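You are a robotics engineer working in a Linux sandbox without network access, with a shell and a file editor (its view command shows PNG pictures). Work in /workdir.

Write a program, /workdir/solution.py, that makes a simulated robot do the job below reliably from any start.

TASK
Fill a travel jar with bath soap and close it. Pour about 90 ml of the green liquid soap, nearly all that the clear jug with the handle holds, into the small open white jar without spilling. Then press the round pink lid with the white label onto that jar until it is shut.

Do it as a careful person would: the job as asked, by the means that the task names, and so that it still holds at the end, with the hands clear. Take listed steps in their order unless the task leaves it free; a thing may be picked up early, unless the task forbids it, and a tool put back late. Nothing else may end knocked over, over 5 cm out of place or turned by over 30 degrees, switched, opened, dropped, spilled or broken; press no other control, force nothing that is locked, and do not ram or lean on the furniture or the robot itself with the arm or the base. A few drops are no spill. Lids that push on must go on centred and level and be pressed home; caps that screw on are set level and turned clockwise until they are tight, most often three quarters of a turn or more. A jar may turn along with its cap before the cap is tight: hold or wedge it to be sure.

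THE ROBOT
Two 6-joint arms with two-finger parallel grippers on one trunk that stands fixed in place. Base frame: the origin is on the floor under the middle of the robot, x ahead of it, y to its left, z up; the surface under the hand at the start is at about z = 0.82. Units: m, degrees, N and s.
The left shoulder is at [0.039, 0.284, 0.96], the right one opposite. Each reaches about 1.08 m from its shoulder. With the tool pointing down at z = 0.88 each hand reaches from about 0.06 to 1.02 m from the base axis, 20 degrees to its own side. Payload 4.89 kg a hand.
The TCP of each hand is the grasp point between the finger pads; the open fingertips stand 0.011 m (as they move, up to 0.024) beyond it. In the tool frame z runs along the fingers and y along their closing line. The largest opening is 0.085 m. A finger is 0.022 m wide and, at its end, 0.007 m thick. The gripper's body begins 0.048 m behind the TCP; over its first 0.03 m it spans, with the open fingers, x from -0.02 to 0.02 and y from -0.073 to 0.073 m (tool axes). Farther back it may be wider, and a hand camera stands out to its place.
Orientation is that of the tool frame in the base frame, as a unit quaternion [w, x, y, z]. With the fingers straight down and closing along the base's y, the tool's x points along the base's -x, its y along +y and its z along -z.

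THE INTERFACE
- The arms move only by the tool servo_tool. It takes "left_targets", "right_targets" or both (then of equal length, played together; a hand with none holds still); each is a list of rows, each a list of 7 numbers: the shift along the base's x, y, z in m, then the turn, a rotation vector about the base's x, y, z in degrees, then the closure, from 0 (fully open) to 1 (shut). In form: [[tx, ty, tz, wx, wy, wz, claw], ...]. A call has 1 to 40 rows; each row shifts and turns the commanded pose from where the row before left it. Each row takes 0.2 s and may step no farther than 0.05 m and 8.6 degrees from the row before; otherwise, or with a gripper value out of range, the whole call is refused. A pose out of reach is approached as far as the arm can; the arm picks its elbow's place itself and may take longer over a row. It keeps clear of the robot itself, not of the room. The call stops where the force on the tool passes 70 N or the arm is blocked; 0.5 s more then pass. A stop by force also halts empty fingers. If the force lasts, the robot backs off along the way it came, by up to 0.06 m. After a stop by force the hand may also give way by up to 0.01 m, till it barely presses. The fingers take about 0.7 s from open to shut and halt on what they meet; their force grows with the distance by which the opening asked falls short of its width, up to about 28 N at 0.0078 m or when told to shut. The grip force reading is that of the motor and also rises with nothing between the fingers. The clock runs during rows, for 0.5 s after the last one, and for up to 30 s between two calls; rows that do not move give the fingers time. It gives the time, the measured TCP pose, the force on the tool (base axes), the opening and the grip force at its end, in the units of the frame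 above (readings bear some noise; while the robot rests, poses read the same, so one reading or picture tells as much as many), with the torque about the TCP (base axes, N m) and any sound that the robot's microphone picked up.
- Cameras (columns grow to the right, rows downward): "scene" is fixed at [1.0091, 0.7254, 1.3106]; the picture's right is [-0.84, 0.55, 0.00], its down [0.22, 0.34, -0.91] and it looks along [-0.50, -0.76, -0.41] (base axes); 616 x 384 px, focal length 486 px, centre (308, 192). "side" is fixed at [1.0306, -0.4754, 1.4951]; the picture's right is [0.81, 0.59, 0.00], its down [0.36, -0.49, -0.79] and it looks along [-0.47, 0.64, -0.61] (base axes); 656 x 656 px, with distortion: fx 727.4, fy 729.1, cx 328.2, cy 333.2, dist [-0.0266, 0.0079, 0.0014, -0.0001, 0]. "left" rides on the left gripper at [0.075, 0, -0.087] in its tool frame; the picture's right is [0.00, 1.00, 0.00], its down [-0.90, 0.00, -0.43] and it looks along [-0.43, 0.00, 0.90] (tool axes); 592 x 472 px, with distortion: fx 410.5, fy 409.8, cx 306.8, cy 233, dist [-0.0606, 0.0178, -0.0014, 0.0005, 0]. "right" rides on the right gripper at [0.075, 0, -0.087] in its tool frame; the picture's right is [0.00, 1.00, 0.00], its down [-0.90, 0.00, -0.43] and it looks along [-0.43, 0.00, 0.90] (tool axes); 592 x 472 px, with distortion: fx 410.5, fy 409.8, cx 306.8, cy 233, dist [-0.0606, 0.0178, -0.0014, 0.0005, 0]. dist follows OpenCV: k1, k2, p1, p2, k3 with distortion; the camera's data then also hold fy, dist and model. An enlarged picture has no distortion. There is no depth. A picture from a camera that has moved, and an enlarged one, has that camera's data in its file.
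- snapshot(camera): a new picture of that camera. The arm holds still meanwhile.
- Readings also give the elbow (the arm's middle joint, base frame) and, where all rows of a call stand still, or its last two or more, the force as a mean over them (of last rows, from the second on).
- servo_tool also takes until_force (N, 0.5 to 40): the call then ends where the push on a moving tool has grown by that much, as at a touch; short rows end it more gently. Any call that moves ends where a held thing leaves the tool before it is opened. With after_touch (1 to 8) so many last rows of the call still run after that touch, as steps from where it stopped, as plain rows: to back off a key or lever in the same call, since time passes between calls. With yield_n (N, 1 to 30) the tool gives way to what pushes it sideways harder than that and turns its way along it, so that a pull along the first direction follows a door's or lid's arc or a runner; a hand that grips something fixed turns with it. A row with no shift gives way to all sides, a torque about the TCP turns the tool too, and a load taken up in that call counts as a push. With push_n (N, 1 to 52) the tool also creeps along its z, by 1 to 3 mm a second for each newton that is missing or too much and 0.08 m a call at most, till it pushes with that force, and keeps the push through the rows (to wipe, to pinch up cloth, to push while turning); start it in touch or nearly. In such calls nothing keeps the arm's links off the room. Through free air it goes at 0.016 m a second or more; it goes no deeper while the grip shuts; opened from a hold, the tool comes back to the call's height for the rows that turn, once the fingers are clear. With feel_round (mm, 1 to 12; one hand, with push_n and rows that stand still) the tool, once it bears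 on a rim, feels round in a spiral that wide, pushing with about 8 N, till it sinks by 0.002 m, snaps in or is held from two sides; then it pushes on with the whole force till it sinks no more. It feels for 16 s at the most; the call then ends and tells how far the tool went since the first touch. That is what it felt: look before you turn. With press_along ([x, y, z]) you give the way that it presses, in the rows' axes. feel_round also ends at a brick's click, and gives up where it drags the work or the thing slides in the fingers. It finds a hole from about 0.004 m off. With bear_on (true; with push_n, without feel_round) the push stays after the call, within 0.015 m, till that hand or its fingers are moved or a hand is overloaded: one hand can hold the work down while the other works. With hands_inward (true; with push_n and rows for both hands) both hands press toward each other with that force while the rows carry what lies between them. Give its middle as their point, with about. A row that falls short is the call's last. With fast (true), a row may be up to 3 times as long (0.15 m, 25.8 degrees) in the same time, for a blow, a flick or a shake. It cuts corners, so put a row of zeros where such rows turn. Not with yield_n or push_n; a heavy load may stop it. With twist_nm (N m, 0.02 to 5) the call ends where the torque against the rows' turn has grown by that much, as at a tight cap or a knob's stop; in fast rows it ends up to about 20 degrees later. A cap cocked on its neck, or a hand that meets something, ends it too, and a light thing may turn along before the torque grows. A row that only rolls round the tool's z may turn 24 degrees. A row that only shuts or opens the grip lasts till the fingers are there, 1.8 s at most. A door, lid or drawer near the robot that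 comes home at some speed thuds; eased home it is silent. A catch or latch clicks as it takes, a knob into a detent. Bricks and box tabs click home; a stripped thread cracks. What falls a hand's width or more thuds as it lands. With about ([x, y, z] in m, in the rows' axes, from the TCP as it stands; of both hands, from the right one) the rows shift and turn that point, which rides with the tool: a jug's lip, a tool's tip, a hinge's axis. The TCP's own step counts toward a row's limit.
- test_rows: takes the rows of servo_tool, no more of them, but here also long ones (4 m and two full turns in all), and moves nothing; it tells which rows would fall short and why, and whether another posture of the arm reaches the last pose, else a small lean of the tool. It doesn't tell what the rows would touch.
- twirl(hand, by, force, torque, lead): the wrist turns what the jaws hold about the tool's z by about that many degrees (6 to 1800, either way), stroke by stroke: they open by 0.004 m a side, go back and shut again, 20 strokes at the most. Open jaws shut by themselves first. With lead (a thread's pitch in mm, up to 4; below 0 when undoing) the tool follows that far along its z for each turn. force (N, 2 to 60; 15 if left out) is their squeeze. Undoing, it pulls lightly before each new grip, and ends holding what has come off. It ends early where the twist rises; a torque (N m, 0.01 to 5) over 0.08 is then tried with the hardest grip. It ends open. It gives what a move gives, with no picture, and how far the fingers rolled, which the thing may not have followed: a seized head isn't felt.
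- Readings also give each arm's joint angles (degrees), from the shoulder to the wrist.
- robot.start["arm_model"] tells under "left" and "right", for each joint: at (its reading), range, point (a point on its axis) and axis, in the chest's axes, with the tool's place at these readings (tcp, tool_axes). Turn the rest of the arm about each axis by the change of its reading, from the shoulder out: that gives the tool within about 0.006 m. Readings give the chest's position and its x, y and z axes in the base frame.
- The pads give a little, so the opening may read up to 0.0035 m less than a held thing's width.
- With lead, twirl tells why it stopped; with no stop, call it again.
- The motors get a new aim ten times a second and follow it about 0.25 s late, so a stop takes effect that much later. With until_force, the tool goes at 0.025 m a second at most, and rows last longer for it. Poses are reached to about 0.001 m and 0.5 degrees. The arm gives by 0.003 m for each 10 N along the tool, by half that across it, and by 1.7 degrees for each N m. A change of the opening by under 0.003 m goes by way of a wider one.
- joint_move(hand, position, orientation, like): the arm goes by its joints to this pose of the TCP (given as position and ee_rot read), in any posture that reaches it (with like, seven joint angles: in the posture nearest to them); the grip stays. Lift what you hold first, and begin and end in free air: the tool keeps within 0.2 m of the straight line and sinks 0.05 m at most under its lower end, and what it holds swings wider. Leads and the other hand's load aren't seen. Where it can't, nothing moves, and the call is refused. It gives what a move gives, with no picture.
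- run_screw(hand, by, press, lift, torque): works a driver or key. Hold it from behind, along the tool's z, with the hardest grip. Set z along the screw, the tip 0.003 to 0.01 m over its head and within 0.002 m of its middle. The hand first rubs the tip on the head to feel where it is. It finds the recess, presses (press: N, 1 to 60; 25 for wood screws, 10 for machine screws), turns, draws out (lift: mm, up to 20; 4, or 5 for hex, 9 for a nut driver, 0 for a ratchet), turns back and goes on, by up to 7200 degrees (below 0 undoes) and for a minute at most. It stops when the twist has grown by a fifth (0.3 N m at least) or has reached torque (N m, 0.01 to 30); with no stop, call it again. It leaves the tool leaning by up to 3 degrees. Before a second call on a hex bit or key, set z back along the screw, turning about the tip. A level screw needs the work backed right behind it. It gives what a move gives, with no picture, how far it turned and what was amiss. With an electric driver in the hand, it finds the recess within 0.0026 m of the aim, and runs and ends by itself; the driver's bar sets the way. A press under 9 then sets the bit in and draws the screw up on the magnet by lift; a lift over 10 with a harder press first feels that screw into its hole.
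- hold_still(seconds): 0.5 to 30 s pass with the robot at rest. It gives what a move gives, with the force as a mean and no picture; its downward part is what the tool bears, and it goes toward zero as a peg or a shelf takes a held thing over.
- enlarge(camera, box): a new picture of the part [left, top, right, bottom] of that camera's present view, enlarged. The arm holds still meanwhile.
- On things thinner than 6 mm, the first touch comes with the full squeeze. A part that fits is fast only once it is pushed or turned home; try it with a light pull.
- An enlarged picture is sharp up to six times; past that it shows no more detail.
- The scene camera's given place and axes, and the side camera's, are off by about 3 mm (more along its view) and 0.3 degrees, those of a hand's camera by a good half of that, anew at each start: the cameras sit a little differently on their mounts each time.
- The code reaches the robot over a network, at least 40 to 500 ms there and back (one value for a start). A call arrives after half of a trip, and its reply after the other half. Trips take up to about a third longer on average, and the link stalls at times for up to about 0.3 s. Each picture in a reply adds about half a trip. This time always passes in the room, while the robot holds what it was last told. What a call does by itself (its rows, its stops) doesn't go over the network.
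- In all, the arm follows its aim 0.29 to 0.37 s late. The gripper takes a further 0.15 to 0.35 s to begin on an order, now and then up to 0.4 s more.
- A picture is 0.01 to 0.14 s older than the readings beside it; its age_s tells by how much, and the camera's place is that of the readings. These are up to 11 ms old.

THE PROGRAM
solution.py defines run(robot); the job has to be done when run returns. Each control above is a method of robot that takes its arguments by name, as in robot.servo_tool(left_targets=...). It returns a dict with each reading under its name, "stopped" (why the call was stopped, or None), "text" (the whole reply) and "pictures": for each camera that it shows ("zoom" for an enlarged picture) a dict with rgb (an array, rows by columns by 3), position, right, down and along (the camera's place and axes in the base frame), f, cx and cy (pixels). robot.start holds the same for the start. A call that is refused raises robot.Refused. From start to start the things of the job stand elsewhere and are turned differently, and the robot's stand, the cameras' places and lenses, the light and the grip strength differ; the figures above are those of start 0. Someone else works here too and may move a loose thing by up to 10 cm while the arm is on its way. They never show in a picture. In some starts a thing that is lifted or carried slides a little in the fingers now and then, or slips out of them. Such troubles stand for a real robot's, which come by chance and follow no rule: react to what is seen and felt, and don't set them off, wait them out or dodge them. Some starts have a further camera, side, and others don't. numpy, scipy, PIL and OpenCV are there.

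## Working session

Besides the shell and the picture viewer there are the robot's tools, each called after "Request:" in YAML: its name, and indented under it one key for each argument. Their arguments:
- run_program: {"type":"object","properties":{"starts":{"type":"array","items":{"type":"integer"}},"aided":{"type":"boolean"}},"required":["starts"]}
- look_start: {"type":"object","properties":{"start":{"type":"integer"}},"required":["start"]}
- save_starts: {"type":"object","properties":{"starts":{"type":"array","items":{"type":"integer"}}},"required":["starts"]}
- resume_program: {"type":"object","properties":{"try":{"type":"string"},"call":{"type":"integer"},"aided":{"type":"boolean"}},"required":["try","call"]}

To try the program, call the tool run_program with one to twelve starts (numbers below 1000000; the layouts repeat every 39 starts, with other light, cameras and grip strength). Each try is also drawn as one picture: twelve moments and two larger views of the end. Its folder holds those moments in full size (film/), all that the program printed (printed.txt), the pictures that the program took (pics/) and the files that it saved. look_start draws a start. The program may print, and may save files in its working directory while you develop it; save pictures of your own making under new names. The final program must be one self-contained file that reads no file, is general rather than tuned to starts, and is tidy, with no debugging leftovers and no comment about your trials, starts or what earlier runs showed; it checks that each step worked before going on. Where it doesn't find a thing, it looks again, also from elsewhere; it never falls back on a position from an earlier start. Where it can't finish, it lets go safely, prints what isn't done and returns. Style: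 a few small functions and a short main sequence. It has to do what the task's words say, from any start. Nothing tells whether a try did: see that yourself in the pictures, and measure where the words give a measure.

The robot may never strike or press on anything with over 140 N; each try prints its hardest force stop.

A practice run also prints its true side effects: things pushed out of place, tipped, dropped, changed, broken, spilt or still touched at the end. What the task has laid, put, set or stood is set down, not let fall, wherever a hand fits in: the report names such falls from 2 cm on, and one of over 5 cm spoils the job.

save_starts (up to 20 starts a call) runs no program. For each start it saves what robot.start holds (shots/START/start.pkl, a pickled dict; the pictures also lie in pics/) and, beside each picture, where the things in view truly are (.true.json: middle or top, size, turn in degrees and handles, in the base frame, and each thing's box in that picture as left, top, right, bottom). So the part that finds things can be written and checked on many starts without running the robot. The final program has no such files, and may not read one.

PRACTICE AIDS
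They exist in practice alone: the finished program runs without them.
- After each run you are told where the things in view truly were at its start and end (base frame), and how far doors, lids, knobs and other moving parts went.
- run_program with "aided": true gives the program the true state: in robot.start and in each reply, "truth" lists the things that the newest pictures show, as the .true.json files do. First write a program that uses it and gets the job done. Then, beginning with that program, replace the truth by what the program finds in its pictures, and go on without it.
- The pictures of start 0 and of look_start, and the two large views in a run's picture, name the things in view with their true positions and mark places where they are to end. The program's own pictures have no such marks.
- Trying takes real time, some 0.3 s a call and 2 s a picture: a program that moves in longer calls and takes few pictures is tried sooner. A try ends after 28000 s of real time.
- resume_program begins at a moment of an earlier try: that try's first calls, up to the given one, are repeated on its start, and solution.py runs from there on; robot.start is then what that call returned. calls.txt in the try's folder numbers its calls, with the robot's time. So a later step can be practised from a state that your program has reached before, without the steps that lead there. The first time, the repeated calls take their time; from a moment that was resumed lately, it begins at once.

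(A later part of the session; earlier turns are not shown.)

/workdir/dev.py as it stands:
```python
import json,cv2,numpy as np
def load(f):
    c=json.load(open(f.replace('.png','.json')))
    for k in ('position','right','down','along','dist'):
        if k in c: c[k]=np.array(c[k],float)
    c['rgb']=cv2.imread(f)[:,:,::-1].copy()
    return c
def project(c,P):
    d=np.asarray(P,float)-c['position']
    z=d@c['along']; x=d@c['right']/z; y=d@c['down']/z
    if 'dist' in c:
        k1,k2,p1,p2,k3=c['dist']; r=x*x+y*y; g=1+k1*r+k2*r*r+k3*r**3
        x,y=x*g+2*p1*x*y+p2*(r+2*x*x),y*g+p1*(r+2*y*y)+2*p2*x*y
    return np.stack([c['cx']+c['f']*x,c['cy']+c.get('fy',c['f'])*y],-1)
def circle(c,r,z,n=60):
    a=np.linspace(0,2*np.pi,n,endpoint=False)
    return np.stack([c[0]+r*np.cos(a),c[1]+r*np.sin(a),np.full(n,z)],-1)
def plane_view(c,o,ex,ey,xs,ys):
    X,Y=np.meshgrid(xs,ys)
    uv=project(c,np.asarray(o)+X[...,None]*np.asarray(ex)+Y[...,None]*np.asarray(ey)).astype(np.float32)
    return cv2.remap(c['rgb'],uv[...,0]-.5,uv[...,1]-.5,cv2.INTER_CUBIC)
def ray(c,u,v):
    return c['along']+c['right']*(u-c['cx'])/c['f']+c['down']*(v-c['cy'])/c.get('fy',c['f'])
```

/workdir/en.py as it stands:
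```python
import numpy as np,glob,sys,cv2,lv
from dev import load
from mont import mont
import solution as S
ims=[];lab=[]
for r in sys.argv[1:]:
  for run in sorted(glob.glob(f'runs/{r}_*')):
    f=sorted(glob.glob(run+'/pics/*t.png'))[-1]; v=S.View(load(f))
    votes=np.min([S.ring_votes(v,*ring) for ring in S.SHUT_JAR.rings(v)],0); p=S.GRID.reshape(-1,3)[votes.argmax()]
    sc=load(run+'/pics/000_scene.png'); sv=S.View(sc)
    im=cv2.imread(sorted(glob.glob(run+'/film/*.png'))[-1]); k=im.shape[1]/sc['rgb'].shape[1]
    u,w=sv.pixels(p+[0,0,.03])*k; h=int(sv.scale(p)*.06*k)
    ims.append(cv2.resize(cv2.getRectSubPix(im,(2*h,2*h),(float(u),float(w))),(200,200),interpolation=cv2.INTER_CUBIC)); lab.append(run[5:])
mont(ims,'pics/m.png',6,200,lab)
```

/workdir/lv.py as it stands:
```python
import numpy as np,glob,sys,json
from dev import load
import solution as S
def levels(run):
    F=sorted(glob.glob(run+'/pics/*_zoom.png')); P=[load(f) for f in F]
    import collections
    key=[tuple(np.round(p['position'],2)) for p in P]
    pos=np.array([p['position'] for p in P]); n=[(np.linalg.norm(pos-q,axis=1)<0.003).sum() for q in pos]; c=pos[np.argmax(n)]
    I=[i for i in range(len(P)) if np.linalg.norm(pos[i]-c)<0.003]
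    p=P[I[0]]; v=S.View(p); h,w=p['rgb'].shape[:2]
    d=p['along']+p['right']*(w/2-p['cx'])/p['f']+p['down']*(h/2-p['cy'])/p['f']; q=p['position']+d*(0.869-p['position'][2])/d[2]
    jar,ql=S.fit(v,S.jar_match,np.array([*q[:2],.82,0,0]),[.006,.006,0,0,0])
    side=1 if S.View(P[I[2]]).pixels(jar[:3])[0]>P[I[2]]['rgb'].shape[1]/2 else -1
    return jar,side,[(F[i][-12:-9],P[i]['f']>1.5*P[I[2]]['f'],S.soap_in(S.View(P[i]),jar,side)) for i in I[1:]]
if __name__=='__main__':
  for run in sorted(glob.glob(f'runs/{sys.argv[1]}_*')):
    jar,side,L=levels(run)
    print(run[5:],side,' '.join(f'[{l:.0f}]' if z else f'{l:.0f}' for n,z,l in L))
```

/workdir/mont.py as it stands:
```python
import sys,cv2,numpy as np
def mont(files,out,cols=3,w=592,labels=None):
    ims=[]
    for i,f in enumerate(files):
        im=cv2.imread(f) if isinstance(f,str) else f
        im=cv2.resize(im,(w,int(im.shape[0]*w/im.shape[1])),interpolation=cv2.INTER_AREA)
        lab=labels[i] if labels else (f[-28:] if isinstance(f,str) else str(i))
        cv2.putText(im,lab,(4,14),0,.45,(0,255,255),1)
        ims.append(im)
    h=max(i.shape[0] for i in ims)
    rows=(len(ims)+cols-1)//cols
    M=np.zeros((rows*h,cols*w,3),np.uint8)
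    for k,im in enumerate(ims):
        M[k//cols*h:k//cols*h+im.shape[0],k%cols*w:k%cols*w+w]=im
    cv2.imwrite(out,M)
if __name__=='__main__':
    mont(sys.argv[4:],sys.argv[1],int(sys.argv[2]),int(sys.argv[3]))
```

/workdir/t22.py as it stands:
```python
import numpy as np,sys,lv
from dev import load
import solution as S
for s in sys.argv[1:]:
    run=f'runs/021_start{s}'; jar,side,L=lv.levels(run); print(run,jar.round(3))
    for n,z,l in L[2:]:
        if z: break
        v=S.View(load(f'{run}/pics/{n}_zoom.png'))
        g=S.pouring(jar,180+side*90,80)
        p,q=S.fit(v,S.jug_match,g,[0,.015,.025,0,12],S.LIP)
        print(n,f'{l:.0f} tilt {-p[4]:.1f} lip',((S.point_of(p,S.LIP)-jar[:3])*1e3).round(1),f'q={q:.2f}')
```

View /workdir/pics/m.png

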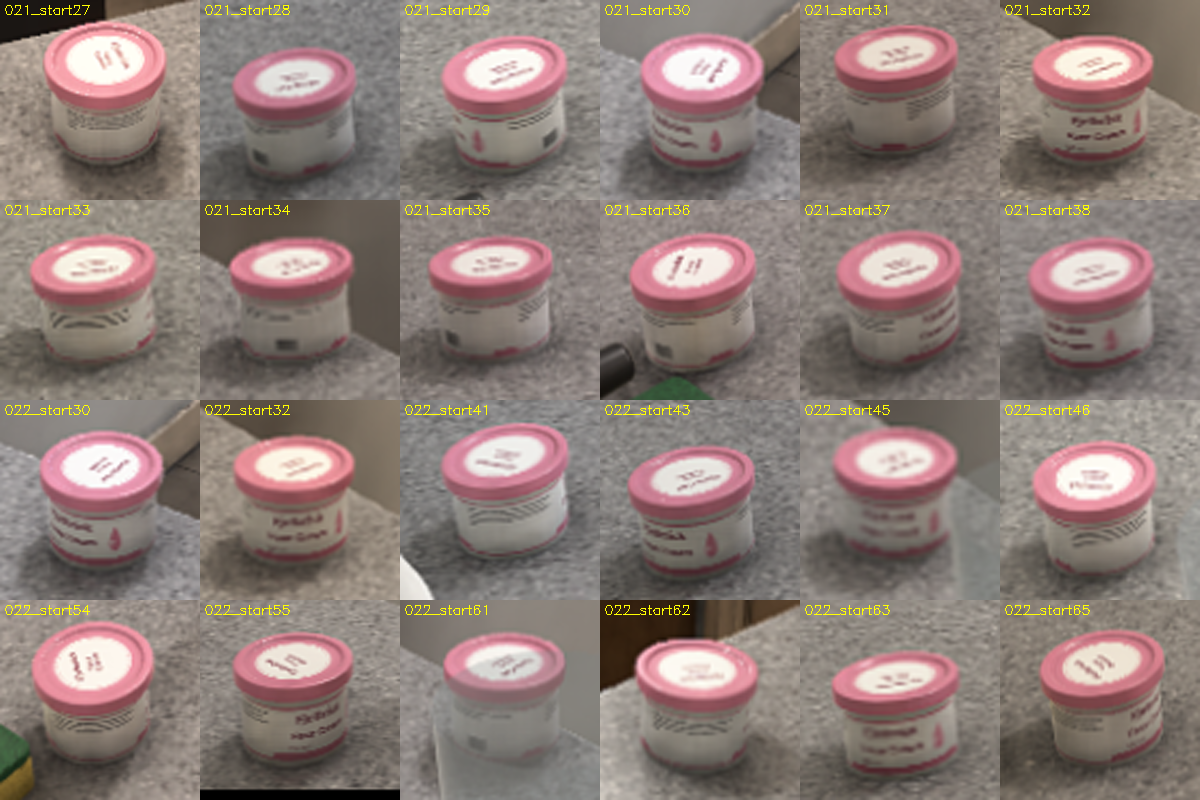

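Request:
run_program:
  starts: [429,898,1446,2033,2777,3519,4417,5471,6681,7774,8984,9923]

```text
start 429: the program ran to its end; ended at 166 s after 88 calls; force stops 0; side effects: none; picture: runs/023_start429/film.png
truly, at the start (base frame, m): water jug middle [0.726, 0.288, 0.883], turned -114.0 degrees; face cream jar middle [0.748, -0.034, 0.845], turned -166.0 degrees; lid middle [0.75, -0.18, 0.825], turned 0.0 degrees
truly, at the end (base frame, m): water jug middle [0.725, 0.287, 0.883], turned -113.0 degrees; face cream jar middle [0.748, -0.033, 0.845], turned -165.0 degrees; hand towel middle [0.38, -0.666, 1.06], its own corners [[0.569, -0.655, 0.871], [0.193, -0.661, 0.874], [0.195, -0.685, 0.902], [0.554, -0.682, 0.905]], 5% lying open
truly, parts that move: hair dryer switch slides from 0 (shut) to 12 (open) mm: -0 at the start, -0 to -0 on the way, -0 at the end; makeup drawer slides from 0 (shut) to 370 (open) mm: 0 at the start, 0 to 0 on the way, 0 at the end; curling iron clamp turns from 0 (shut) to 18 (open) degrees: -0 at the start, -0 to -0 on the way, -0 at the end; washcloth drawer slides from 0 (shut) to 370 (open) mm: -0 at the start, -0 to -0 on the way, -0 at the end; jewelry cleaner start key slides from 0 (shut) to 2 (open) mm: -0 at the start, -0 to -0 on the way, -0 at the end; jewelry cleaner lid turns from 0 (shut) to 105 (open) degrees: -0 at the start, -0 to -0 on the way, -0 at the end; hair drawer slides from 0 (shut) to 370 (open) mm: 0 at the start, 0 to 0 on the way, 0 at the end; curling iron switch slides from 0 (shut) to 12 (open) mm: 0 at the start, 0 to 0 on the way, 0 at the end
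The jar holds about 92 ml.
The jar is filled and shut.

start 898: the program ran to its end; ended at 210 s after 117 calls; force stops 0; side effects: none; picture: runs/023_start898/film.png
truly, at the start (base frame, m): water jug middle [0.624, 0.231, 0.883], turned -19.0 degrees; face cream jar middle [0.744, -0.05, 0.845], turned 90.0 degrees; lid middle [0.7, -0.18, 0.825], turned 0.0 degrees
truly, at the end (base frame, m): water jug middle [0.623, 0.23, 0.883], turned -19.0 degrees; face cream jar middle [0.743, -0.05, 0.845], turned 90.0 degrees; hand towel middle [0.33, -0.666, 1.06], its own corners [[0.519, -0.655, 0.871], [0.143, -0.661, 0.874], [0.145, -0.685, 0.902], [0.504, -0.682, 0.905]], 5% lying open
truly, parts that move: hair dryer switch slides from 0 (shut) to 12 (open) mm: -0 at the start, -0 to -0 on the way, -0 at the end; makeup drawer slides from 0 (shut) to 370 (open) mm: 0 at the start, 0 to 0 on the way, 0 at the end; jewelry cleaner start key slides from 0 (shut) to 2 (open) mm: -0 at the start, -0 to -0 on the way, -0 at the end; curling iron clamp turns from 0 (shut) to 18 (open) degrees: -0 at the start, -0 to -0 on the way, -0 at the end; jewelry cleaner lid turns from 0 (shut) to 105 (open) degrees: -0 at the start, -0 to -0 on the way, -0 at the end; hair drawer slides from 0 (shut) to 370 (open) mm: 0 at the start, 0 to 0 on the way, 0 at the end; curling iron switch slides from 0 (shut) to 12 (open) mm: 0 at the start, 0 to 0 on the way, 0 at the end
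Trying again, as the jug has slipped in the fingers.
The jar holds about 91 ml.
The jar is filled and shut.

start 1446: the program ran to its end; ended at 152 s after 91 calls; force stops 0; side effects: none; picture: runs/023_start1446/film.png
truly, at the start (base frame, m): water jug middle [0.643, 0.418, 0.883], turned -19.0 degrees; face cream jar middle [0.621, -0.015, 0.845], turned 175.0 degrees; sink stopper middle [0.87, 0.265, 0.835], turned 0.0 degrees; hair dryer switch middle [0.933, 0.302, 0.865], slid to -0.0 (shut 0.0, open 0.012); sponge middle [0.9, 0.11, 0.836]; lid middle [0.7, -0.13, 0.825], turned 0.0 degrees; hair dryer middle [0.913, 0.362, 0.859], turned 150.0 degrees; powder brush middle [0.89, 0.55, 0.89], turned 0.0 degrees
truly, at the end (base frame, m): water jug middle [0.642, 0.414, 0.883], turned -19.0 degrees; face cream jar middle [0.62, -0.016, 0.845], turned 175.0 degrees; hand towel middle [0.33, -0.616, 1.06], its own corners [[0.519, -0.605, 0.871], [0.143, -0.611, 0.874], [0.145, -0.635, 0.902], [0.504, -0.632, 0.905]], 5% lying open
truly, parts that move: hair dryer switch slides from 0 (shut) to 12 (open) mm: -0 at the start, -0 to -0 on the way, -0 at the end; makeup drawer slides from 0 (shut) to 370 (open) mm: 0 at the start, 0 to 0 on the way, 0 at the end; washcloth drawer slides from 0 (shut) to 370 (open) mm: -0 at the start, -0 to -0 on the way, -0 at the end; jewelry cleaner start key slides from 0 (shut) to 2 (open) mm: -0 at the start, -0 to -0 on the way, -0 at the end; hair drawer slides from 0 (shut) to 370 (open) mm: 0 at the start, 0 to 0 on the way, 0 at the end; curling iron clamp turns from 0 (shut) to 18 (open) degrees: -0 at the start, -0 to -0 on the way, -0 at the end; jewelry cleaner lid turns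 from 0 (shut) to 105 (open) degrees: -0 at the start, -0 to -0 on the way, -0 at the end; curling iron switch slides from 0 (shut) to 12 (open) mm: 0 at the start, 0 to 0 on the way, 0 at the end
The jar holds about 90 ml.
The jar is filled and shut.

start 2033: the program ran to its end; ended at 150 s after 87 calls; force stops 0; side effects: none; picture: runs/023_start2033/film.png
truly, at the start (base frame, m): water jug middle [0.623, 0.114, 0.883], turned -165.0 degrees; face cream jar middle [0.788, 0.013, 0.845], turned 2.0 degrees; sink stopper middle [0.87, 0.215, 0.835], turned 0.0 degrees
truly, at the end (base frame, m): water jug middle [0.621, 0.114, 0.883], turned -166.0 degrees; face cream jar middle [0.788, 0.014, 0.845], turned 2.0 degrees; hand towel middle [0.33, -0.666, 1.06], its own corners [[0.519, -0.655, 0.871], [0.143, -0.661, 0.874], [0.145, -0.685, 0.902], [0.504, -0.682, 0.905]], 5% lying open
truly, parts that move: hair dryer switch slides from 0 (shut) to 12 (open) mm: -0 at the start, -0 to -0 on the way, -0 at the end; curling iron clamp turns from 0 (shut) to 18 (open) degrees: -0 at the start, -0 to -0 on the way, -0 at the end; jewelry cleaner start key slides from 0 (shut) to 2 (open) mm: -0 at the start, -0 to -0 on the way, -0 at the end; makeup drawer slides from 0 (shut) to 370 (open) mm: 0 at the start, 0 to 0 on the way, 0 at the end; jewelry cleaner lid turns from 0 (shut) to 105 (open) degrees: -0 at the start, -0 to -0 on the way, -0 at the end; curling iron switch slides from 0 (shut) to 12 (open) mm: 0 at the start, 0 to 0 on the way, 0 at the end; hair drawer slides from 0 (shut) to 370 (open) mm: 0 at the start, 0 to 0 on the way, 0 at the end; hand soap pump slides from 0 (shut) to 12 (open) mm: -0 at the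 start, -0 to -0 on the way, -0 at the end
The jar holds about 93 ml.
The jar is filled and shut.

start 2777: the program ran to its end; ended at 257 s after 131 calls; force stops 0; side effects: none; picture: runs/023_start2777/film.png
truly, at the start (base frame, m): water jug middle [0.714, 0.28, 0.883], turned 77.0 degrees; face cream jar middle [0.873, -0.228, 0.845], turned 73.0 degrees; hand towel middle [0.38, -0.616, 1.06], its own corners [[0.569, -0.605, 0.871], [0.193, -0.611, 0.874], [0.195, -0.635, 0.902], [0.554, -0.632, 0.905]], 5% lying open
truly, at the end (base frame, m): water jug middle [0.717, 0.279, 0.883], turned 77.0 degrees; face cream jar middle [0.872, -0.228, 0.845], turned 74.0 degrees; hand towel middle [0.38, -0.616, 1.06], its own corners [[0.569, -0.605, 0.871], [0.193, -0.611, 0.874], [0.195, -0.635, 0.902], [0.554, -0.632, 0.905]], 5% lying open
truly, parts that move: hair dryer switch slides from 0 (shut) to 12 (open) mm: -0 at the start, -0 to -0 on the way, -0 at the end; jewelry cleaner start key slides from 0 (shut) to 2 (open) mm: -0 at the start, -0 to -0 on the way, -0 at the end; jewelry cleaner lid turns from 0 (shut) to 105 (open) degrees: -0 at the start, -0 to -0 on the way, -0 at the end; hair drawer slides from 0 (shut) to 370 (open) mm: 0 at the start, 0 to 0 on the way, 0 at the end; nail lamp tray slides from 0 (shut) to 105 (open) mm: 0 at the start, 0 to 0 on the way, 0 at the end; curling iron clamp turns from 0 (shut) to 18 (open) degrees: -0 at the start, -0 to -0 on the way, -0 at the end; makeup drawer slides from 0 (shut) to 370 (open) mm: 0 at the start, 0 to 0 on the way, 0 at the end; curling iron switch slides from 0 (shut) to 12 (open) mm: 0 at the start, 0 to 0 on the way, 0 at the end
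The jar holds about 88 ml.
The jar is filled and shut.

start 3519: the program ran to its end; ended at 186 s after 95 calls; force stops 0; side effects: none; picture: runs/023_start3519/film.png
truly, at the start (base frame, m): water jug middle [0.632, 0.251, 0.883], turned 98.0 degrees; face cream jar middle [0.575, 0.115, 0.845], turned -127.0 degrees; lid middle [0.65, -0.13, 0.825], turned 0.0 degrees; sink stopper middle [0.82, 0.265, 0.835], turned 0.0 degrees
truly, at the end (base frame, m): water jug middle [0.633, 0.252, 0.883], turned 98.0 degrees; face cream jar middle [0.574, 0.115, 0.845], turned -126.0 degrees; hand towel middle [0.28, -0.616, 1.06], its own corners [[0.469, -0.605, 0.871], [0.093, -0.611, 0.874], [0.095, -0.635, 0.902], [0.454, -0.632, 0.905]], 5% lying open
truly, parts that move: hair dryer switch slides from 0 (shut) to 12 (open) mm: -0 at the start, -0 to -0 on the way, -0 at the end; curling iron clamp turns from 0 (shut) to 18 (open) degrees: -0 at the start, -0 to -0 on the way, -0 at the end; makeup drawer slides from 0 (shut) to 370 (open) mm: 0 at the start, 0 to 0 on the way, 0 at the end; jewelry cleaner start key slides from 0 (shut) to 2 (open) mm: -0 at the start, -0 to -0 on the way, -0 at the end; jewelry cleaner lid turns from 0 (shut) to 105 (open) degrees: -0 at the start, -0 to -0 on the way, -0 at the end; hair drawer slides from 0 (shut) to 370 (open) mm: 0 at the start, 0 to 0 on the way, 0 at the end; curling iron switch slides from 0 (shut) to 12 (open) mm: 0 at the start, 0 to 0 on the way, 0 at the end
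The jar holds about 97 ml.
The jar is filled and shut.

start 4417: the program ran to its end; ended at 132 s after 88 calls; force stops 0; side effects: none; picture: runs/023_start4417/film.png
truly, at the start (base frame, m): water jug middle [0.608, -0.065, 0.883], turned -171.0 degrees; face cream jar middle [0.739, -0.015, 0.845], turned -2.0 degrees; lid middle [0.65, -0.23, 0.825], turned 0.0 degrees; sink stopper middle [0.82, 0.165, 0.835], turned 0.0 degrees; hair dryer switch middle [0.883, 0.202, 0.865], slid to -0.0 (shut 0.0, open 0.012)
truly, at the end (base frame, m): water jug middle [0.609, -0.064, 0.883], turned -171.0 degrees; face cream jar middle [0.738, -0.015, 0.845], turned -1.0 degrees; hand towel middle [0.28, -0.716, 1.06], its own corners [[0.469, -0.705, 0.871], [0.093, -0.711, 0.874], [0.095, -0.735, 0.902], [0.454, -0.732, 0.905]], 5% lying open
truly, parts that move: hair dryer switch slides from 0 (shut) to 12 (open) mm: -0 at the start, -0 to -0 on the way, -0 at the end; curling iron clamp turns from 0 (shut) to 18 (open) degrees: -0 at the start, -0 to -0 on the way, -0 at the end; jewelry cleaner start key slides from 0 (shut) to 2 (open) mm: -0 at the start, -0 to -0 on the way, -0 at the end; jewelry cleaner lid turns from 0 (shut) to 105 (open) degrees: -0 at the start, -0 to -0 on the way, -0 at the end; hair drawer slides from 0 (shut) to 370 (open) mm: 0 at the start, 0 to 0 on the way, 0 at the end; hand soap pump slides from 0 (shut) to 12 (open) mm: -0 at the start, -0 to -0 on the way, -0 at the end; curling iron switch slides from 0 (shut) to 12 (open) mm: 0 at the start, 0 to 0 on the way, 0 at the end
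The jar holds about 92 ml.
The jar is filled and shut.

start 5471: the program ran to its end; ended at 157 s after 89 calls; force stops 0; side effects: none; picture: runs/023_start5471/film.png
truly, at the start (base frame, m): water jug middle [0.594, 0.389, 0.883], turned 62.0 degrees; face cream jar middle [0.685, 0.049, 0.845], turned 29.0 degrees; lid middle [0.65, -0.13, 0.825], turned 0.0 degrees; sink stopper middle [0.82, 0.265, 0.835], turned 0.0 degrees; powder brush middle [0.84, 0.55, 0.89], turned 0.0 degrees; hair dryer switch middle [0.883, 0.302, 0.865], slid to -0.0 (shut 0.0, open 0.012); hair dryer middle [0.863, 0.362, 0.859], turned 150.0 degrees
truly, at the end (base frame, m): water jug middle [0.594, 0.39, 0.883], turned 62.0 degrees; face cream jar middle [0.685, 0.047, 0.845], turned 29.0 degrees; hand towel middle [0.28, -0.616, 1.06], its own corners [[0.469, -0.605, 0.871], [0.093, -0.611, 0.874], [0.095, -0.635, 0.902], [0.454, -0.632, 0.905]], 5% lying open
truly, parts that move: hair dryer switch slides from 0 (shut) to 12 (open) mm: -0 at the start, -0 to -0 on the way, -0 at the end; jewelry cleaner start key slides from 0 (shut) to 2 (open) mm: -0 at the start, -0 to -0 on the way, -0 at the end; makeup drawer slides from 0 (shut) to 370 (open) mm: 0 at the start, 0 to 0 on the way, 0 at the end; curling iron clamp turns from 0 (shut) to 18 (open) degrees: -0 at the start, -0 to -0 on the way, -0 at the end; jewelry cleaner lid turns from 0 (shut) to 105 (open) degrees: -0 at the start, -0 to -0 on the way, -0 at the end; curling iron switch slides from 0 (shut) to 12 (open) mm: 0 at the start, 0 to 0 on the way, 0 at the end; hair drawer slides from 0 (shut) to 370 (open) mm: 0 at the start, 0 to 0 on the way, 0 at the end
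The jar holds about 91 ml.
The jar is filled and shut.

start 6681: the program ran to its end; ended at 138 s after 92 calls; force stops 0; side effects: none; picture: runs/023_start6681/film.png
truly, at the start (base frame, m): water jug middle [0.707, 0.187, 0.883], turned 57.0 degrees; face cream jar middle [0.655, -0.056, 0.845], turned 42.0 degrees; lid middle [0.75, -0.23, 0.825], turned 0.0 degrees
truly, at the end (base frame, m): water jug middle [0.706, 0.186, 0.883], turned 57.0 degrees; face cream jar middle [0.655, -0.056, 0.845], turned 42.0 degrees; hand towel middle [0.38, -0.716, 1.06], its own corners [[0.569, -0.705, 0.871], [0.193, -0.711, 0.874], [0.195, -0.735, 0.902], [0.554, -0.732, 0.905]], 5% lying open
truly, parts that move: hair dryer switch slides from 0 (shut) to 12 (open) mm: -0 at the start, -0 to -0 on the way, -0 at the end; makeup drawer slides from 0 (shut) to 370 (open) mm: 0 at the start, 0 to 0 on the way, 0 at the end; curling iron clamp turns from 0 (shut) to 18 (open) degrees: -0 at the start, -0 to -0 on the way, -0 at the end; jewelry cleaner start key slides from 0 (shut) to 2 (open) mm: -0 at the start, -0 to -0 on the way, -0 at the end; hair drawer slides from 0 (shut) to 370 (open) mm: 0 at the start, 0 to 0 on the way, 0 at the end; jewelry cleaner lid turns from 0 (shut) to 105 (open) degrees: -0 at the start, -0 to -0 on the way, -0 at the end; curling iron switch slides from 0 (shut) to 12 (open) mm: 0 at the start, 0 to 0 on the way, 0 at the end
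The jar holds about 94 ml.
The jar is filled and shut.

start 7774: the program ran to its end; ended at 149 s after 85 calls; force stops 0; side effects: none; picture: runs/023_start7774/film.png
truly, at the start (base frame, m): water jug middle [0.61, 0.185, 0.883], turned -157.0 degrees; face cream jar middle [0.741, 0.008, 0.845], turned -112.0 degrees; sink stopper middle [0.82, 0.215, 0.835], turned 0.0 degrees; lid middle [0.65, -0.18, 0.825], turned 0.0 degrees; hair dryer switch middle [0.883, 0.252, 0.865], slid to -0.0 (shut 0.0, open 0.012)
truly, at the end (base frame, m): water jug middle [0.611, 0.186, 0.883], turned -157.0 degrees; face cream jar middle [0.741, 0.009, 0.845], turned -112.0 degrees; hand towel middle [0.28, -0.666, 1.06], its own corners [[0.469, -0.655, 0.871], [0.093, -0.661, 0.874], [0.095, -0.685, 0.902], [0.454, -0.682, 0.905]], 5% lying open
truly, parts that move: hair dryer switch slides from 0 (shut) to 12 (open) mm: -0 at the start, -0 to -0 on the way, -0 at the end; jewelry cleaner start key slides from 0 (shut) to 2 (open) mm: -0 at the start, -0 to -0 on the way, -0 at the end; curling iron clamp turns from 0 (shut) to 18 (open) degrees: -0 at the start, -0 to -0 on the way, -0 at the end; jewelry cleaner lid turns from 0 (shut) to 105 (open) degrees: -0 at the start, -0 to -0 on the way, -0 at the end; curling iron switch slides from 0 (shut) to 12 (open) mm: 0 at the start, 0 to 0 on the way, 0 at the end; hair drawer slides from 0 (shut) to 370 (open) mm: 0 at the start, 0 to 0 on the way, 0 at the end; hand soap pump slides from 0 (shut) to 12 (open) mm: -0 at the start, -0 to -0 on the way, -0 at the end
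The jar holds about 88 ml.
The jar is filled and shut.

start 8984: the program ran to its end; ended at 211 s after 123 calls; force stops 0; side effects: none; picture: runs/023_start8984/film.png
truly, at the start (base frame, m): water jug middle [0.644, 0.207, 0.883], turned -150.0 degrees; face cream jar middle [0.742, -0.016, 0.845], turned -98.0 degrees; lid middle [0.7, -0.23, 0.825], turned 0.0 degrees; jewelry cleaner start key middle [0.94, -0.258, 0.87], slid to -0.0 (shut 0.0, open 0.002); silver bangle middle [0.9, -0.42, 0.824], turned 0.0 degrees; gold ring middle [0.89, -0.18, 0.823], turned 0.0 degrees; jewelry cleaner lid middle [1.029, -0.271, 0.926], turned to -0.0 degrees (shut 0.0, open 105.0)
truly, at the end (base frame, m): water jug middle [0.643, 0.21, 0.883], turned -151.0 degrees; face cream jar middle [0.741, -0.015, 0.845], turned -96.0 degrees; hand towel middle [0.33, -0.716, 1.06], its own corners [[0.519, -0.705, 0.871], [0.143, -0.711, 0.874], [0.145, -0.735, 0.902], [0.504, -0.732, 0.905]], 5% lying open
truly, parts that move: jewelry cleaner start key slides from 0 (shut) to 2 (open) mm: -0 at the start, -0 to -0 on the way, -0 at the end; jewelry cleaner lid turns from 0 (shut) to 105 (open) degrees: -0 at the start, -0 to -0 on the way, -0 at the end; hair dryer switch slides from 0 (shut) to 12 (open) mm: -0 at the start, -0 to -0 on the way, -0 at the end; makeup drawer slides from 0 (shut) to 370 (open) mm: 0 at the start, 0 to 0 on the way, 0 at the end; curling iron clamp turns from 0 (shut) to 18 (open) degrees: -0 at the start, -0 to -0 on the way, -0 at the end; curling iron switch slides from 0 (shut) to 12 (open) mm: 0 at the start, 0 to 0 on the way, 0 at the end; hair drawer slides from 0 (shut) to 370 (open) mm: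 0 at the start, 0 to 0 on the way, 0 at the end
Trying again, as the jug has slipped in the fingers.
The jar holds about 92 ml.
The jar is filled and shut.

start 9923: the program ran to its end; ended at 266 s after 129 calls; force stops 0; side effects: none; picture: runs/023_start9923/film.png
truly, at the start (base frame, m): water jug middle [0.664, 0.371, 0.883], turned -64.0 degrees; face cream jar middle [0.642, 0.151, 0.845], turned -68.0 degrees; lid middle [0.7, -0.13, 0.825], turned 0.0 degrees
truly, at the end (base frame, m): water jug middle [0.664, 0.366, 0.883], turned -64.0 degrees; face cream jar middle [0.642, 0.151, 0.845], turned -68.0 degrees; hand towel middle [0.33, -0.616, 1.06], its own corners [[0.519, -0.605, 0.871], [0.143, -0.611, 0.874], [0.145, -0.635, 0.902], [0.504, -0.632, 0.905]], 5% lying open
truly, parts that move: hair dryer switch slides from 0 (shut) to 12 (open) mm: -0 at the start, -0 to -0 on the way, -0 at the end; washcloth drawer slides from 0 (shut) to 370 (open) mm: -0 at the start, -0 to -0 on the way, -0 at the end; curling iron clamp turns from 0 (shut) to 18 (open) degrees: -0 at the start, -0 to -0 on the way, -0 at the end; jewelry cleaner start key slides from 0 (shut) to 2 (open) mm: -0 at the start, -0 to -0 on the way, -0 at the end; makeup drawer slides from 0 (shut) to 370 (open) mm: 0 at the start, 0 to 0 on the way, 0 at the end; jewelry cleaner lid turns from 0 (shut) to 105 (open) degrees: -0 at the start, -0 to -0 on the way, -0 at the end; hair drawer slides from 0 (shut) to 370 (open) mm: 0 at the start, 0 to 0 on the way, 0 at the end; curling iron switch slides from 0 (shut) to 12 (open) mm: 0 at the start, 0 to 0 on the way, 0 at the end
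Trying again, as the jug has slipped in the fingers.
The jar holds about 90 ml.
The jar is filled and shut.
```

```bash
cd /workdir && python lv.py 023; python en.py 023
```

```text
023_start1446 1 [0] 0 0 0 0 0 0 21 44 58 70 76 82 85 89 [90]
023_start2033 1 [0] 0 0 0 0 0 0 34 55 70 79 83 87 [92]
023_start2777 1 [0] 0 0 0 0 0 0 0 44 60 72 79 83 85 87 [88]
023_start3519 1 [0] 0 0 0 0 0 0 0 28 61 72 73 73 73 72 75 91 [97]
023_start429 1 [0] 0 0 0 0 0 0 36 58 71 78 83 87 [92]
023_start4417 1 [0] 0 0 0 0 0 0 20 41 57 68 77 82 86 89 [92]
023_start5471 1 [0] 0 0 0 0 0 0 32 54 70 78 84 88 [91]
023_start6681 1 [0] 0 0 0 0 0 0 26 43 57 68 76 82 85 89 [94]
023_start7774 1 [0] 0 0 0 0 0 0 39 58 71 79 87 [88]
023_start898 1 [0] 0 0 0 0 0 0 38 56 71 79 84 87 [91]
023_start8984 1 [0] 0 0 0 0 0 0 25 46 61 71 77 82 86 89 [92]
023_start9923 1 [0] 0 0 0 0 0 0 26 44 59 70 78 84 89 [90]
```

View /workdir/pics/m.png

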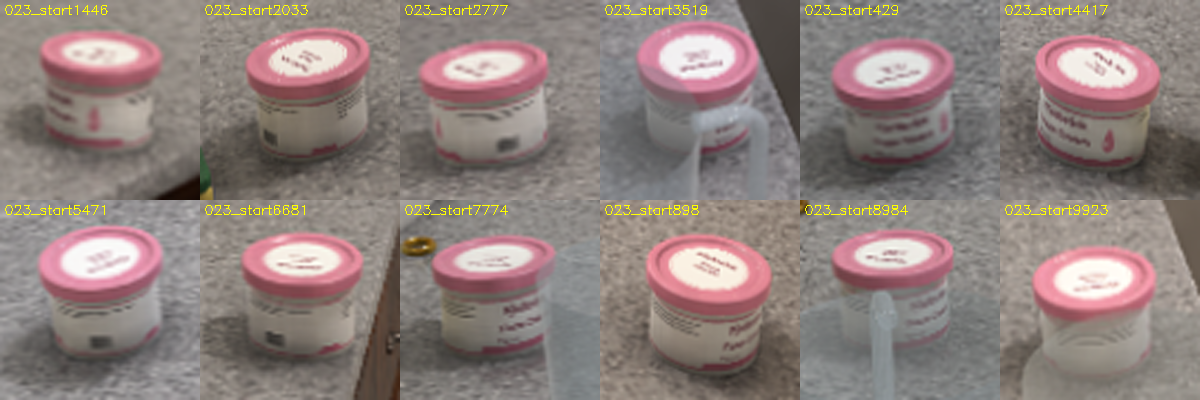

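```bash
cd /workdir && sed -i 's/021_start/023_start/; s/180+side\*90,80)/180+side*90,84)/; s/0,12\],S.LIP/0,16],S.LIP/' t22.py && python t22.py 3519 && cd runs/023_start3519/pics && python ../../../mont.py ../../../pics/m.png 4 300 $(ls *_zoom.png | tail -13 | head -11 | sed '5,7d')
```

```text
runs/023_start3519 [0.575 0.117 0.82  0.    0.   ]
038 0 tilt 89.1 lip [ 0.   9.3 83. ] q=0.22
040 0 tilt 71.7 lip [ 0.   1.2 82.3] q=0.45
043 0 tilt 74.5 lip [ 0.   0.4 77.5] q=0.47
045 0 tilt 76.8 lip [ 0.   0.9 75.2] q=0.48
048 0 tilt 78.6 lip [ 0.   2.7 75.7] q=0.49
050 0 tilt 80.6 lip [ 0.   1.8 74.2] q=0.46
053 28 tilt 81.6 lip [ 0.   4.1 74. ] q=0.46
055 61 tilt 86.2 lip [ 0.   0.4 68.4] q=0.45
058 72 tilt 86.0 lip [ 0.   1.7 69.5] q=0.43
060 73 tilt 86.9 lip [ 0.   2.1 69.2] q=0.43
063 73 tilt 88.6 lip [ 0.   0.3 68.7] q=0.43
065 73 tilt 90.1 lip [ 0.   1.4 68.5] q=0.44
068 72 tilt 88.8 lip [ 0.   2.8 71.8] q=0.44
070 75 tilt 92.5 lip [ 0.   0.3 67.1] q=0.45
073 91 tilt 94.4 lip [ 0.  -0.9 65.7] q=0.46
```

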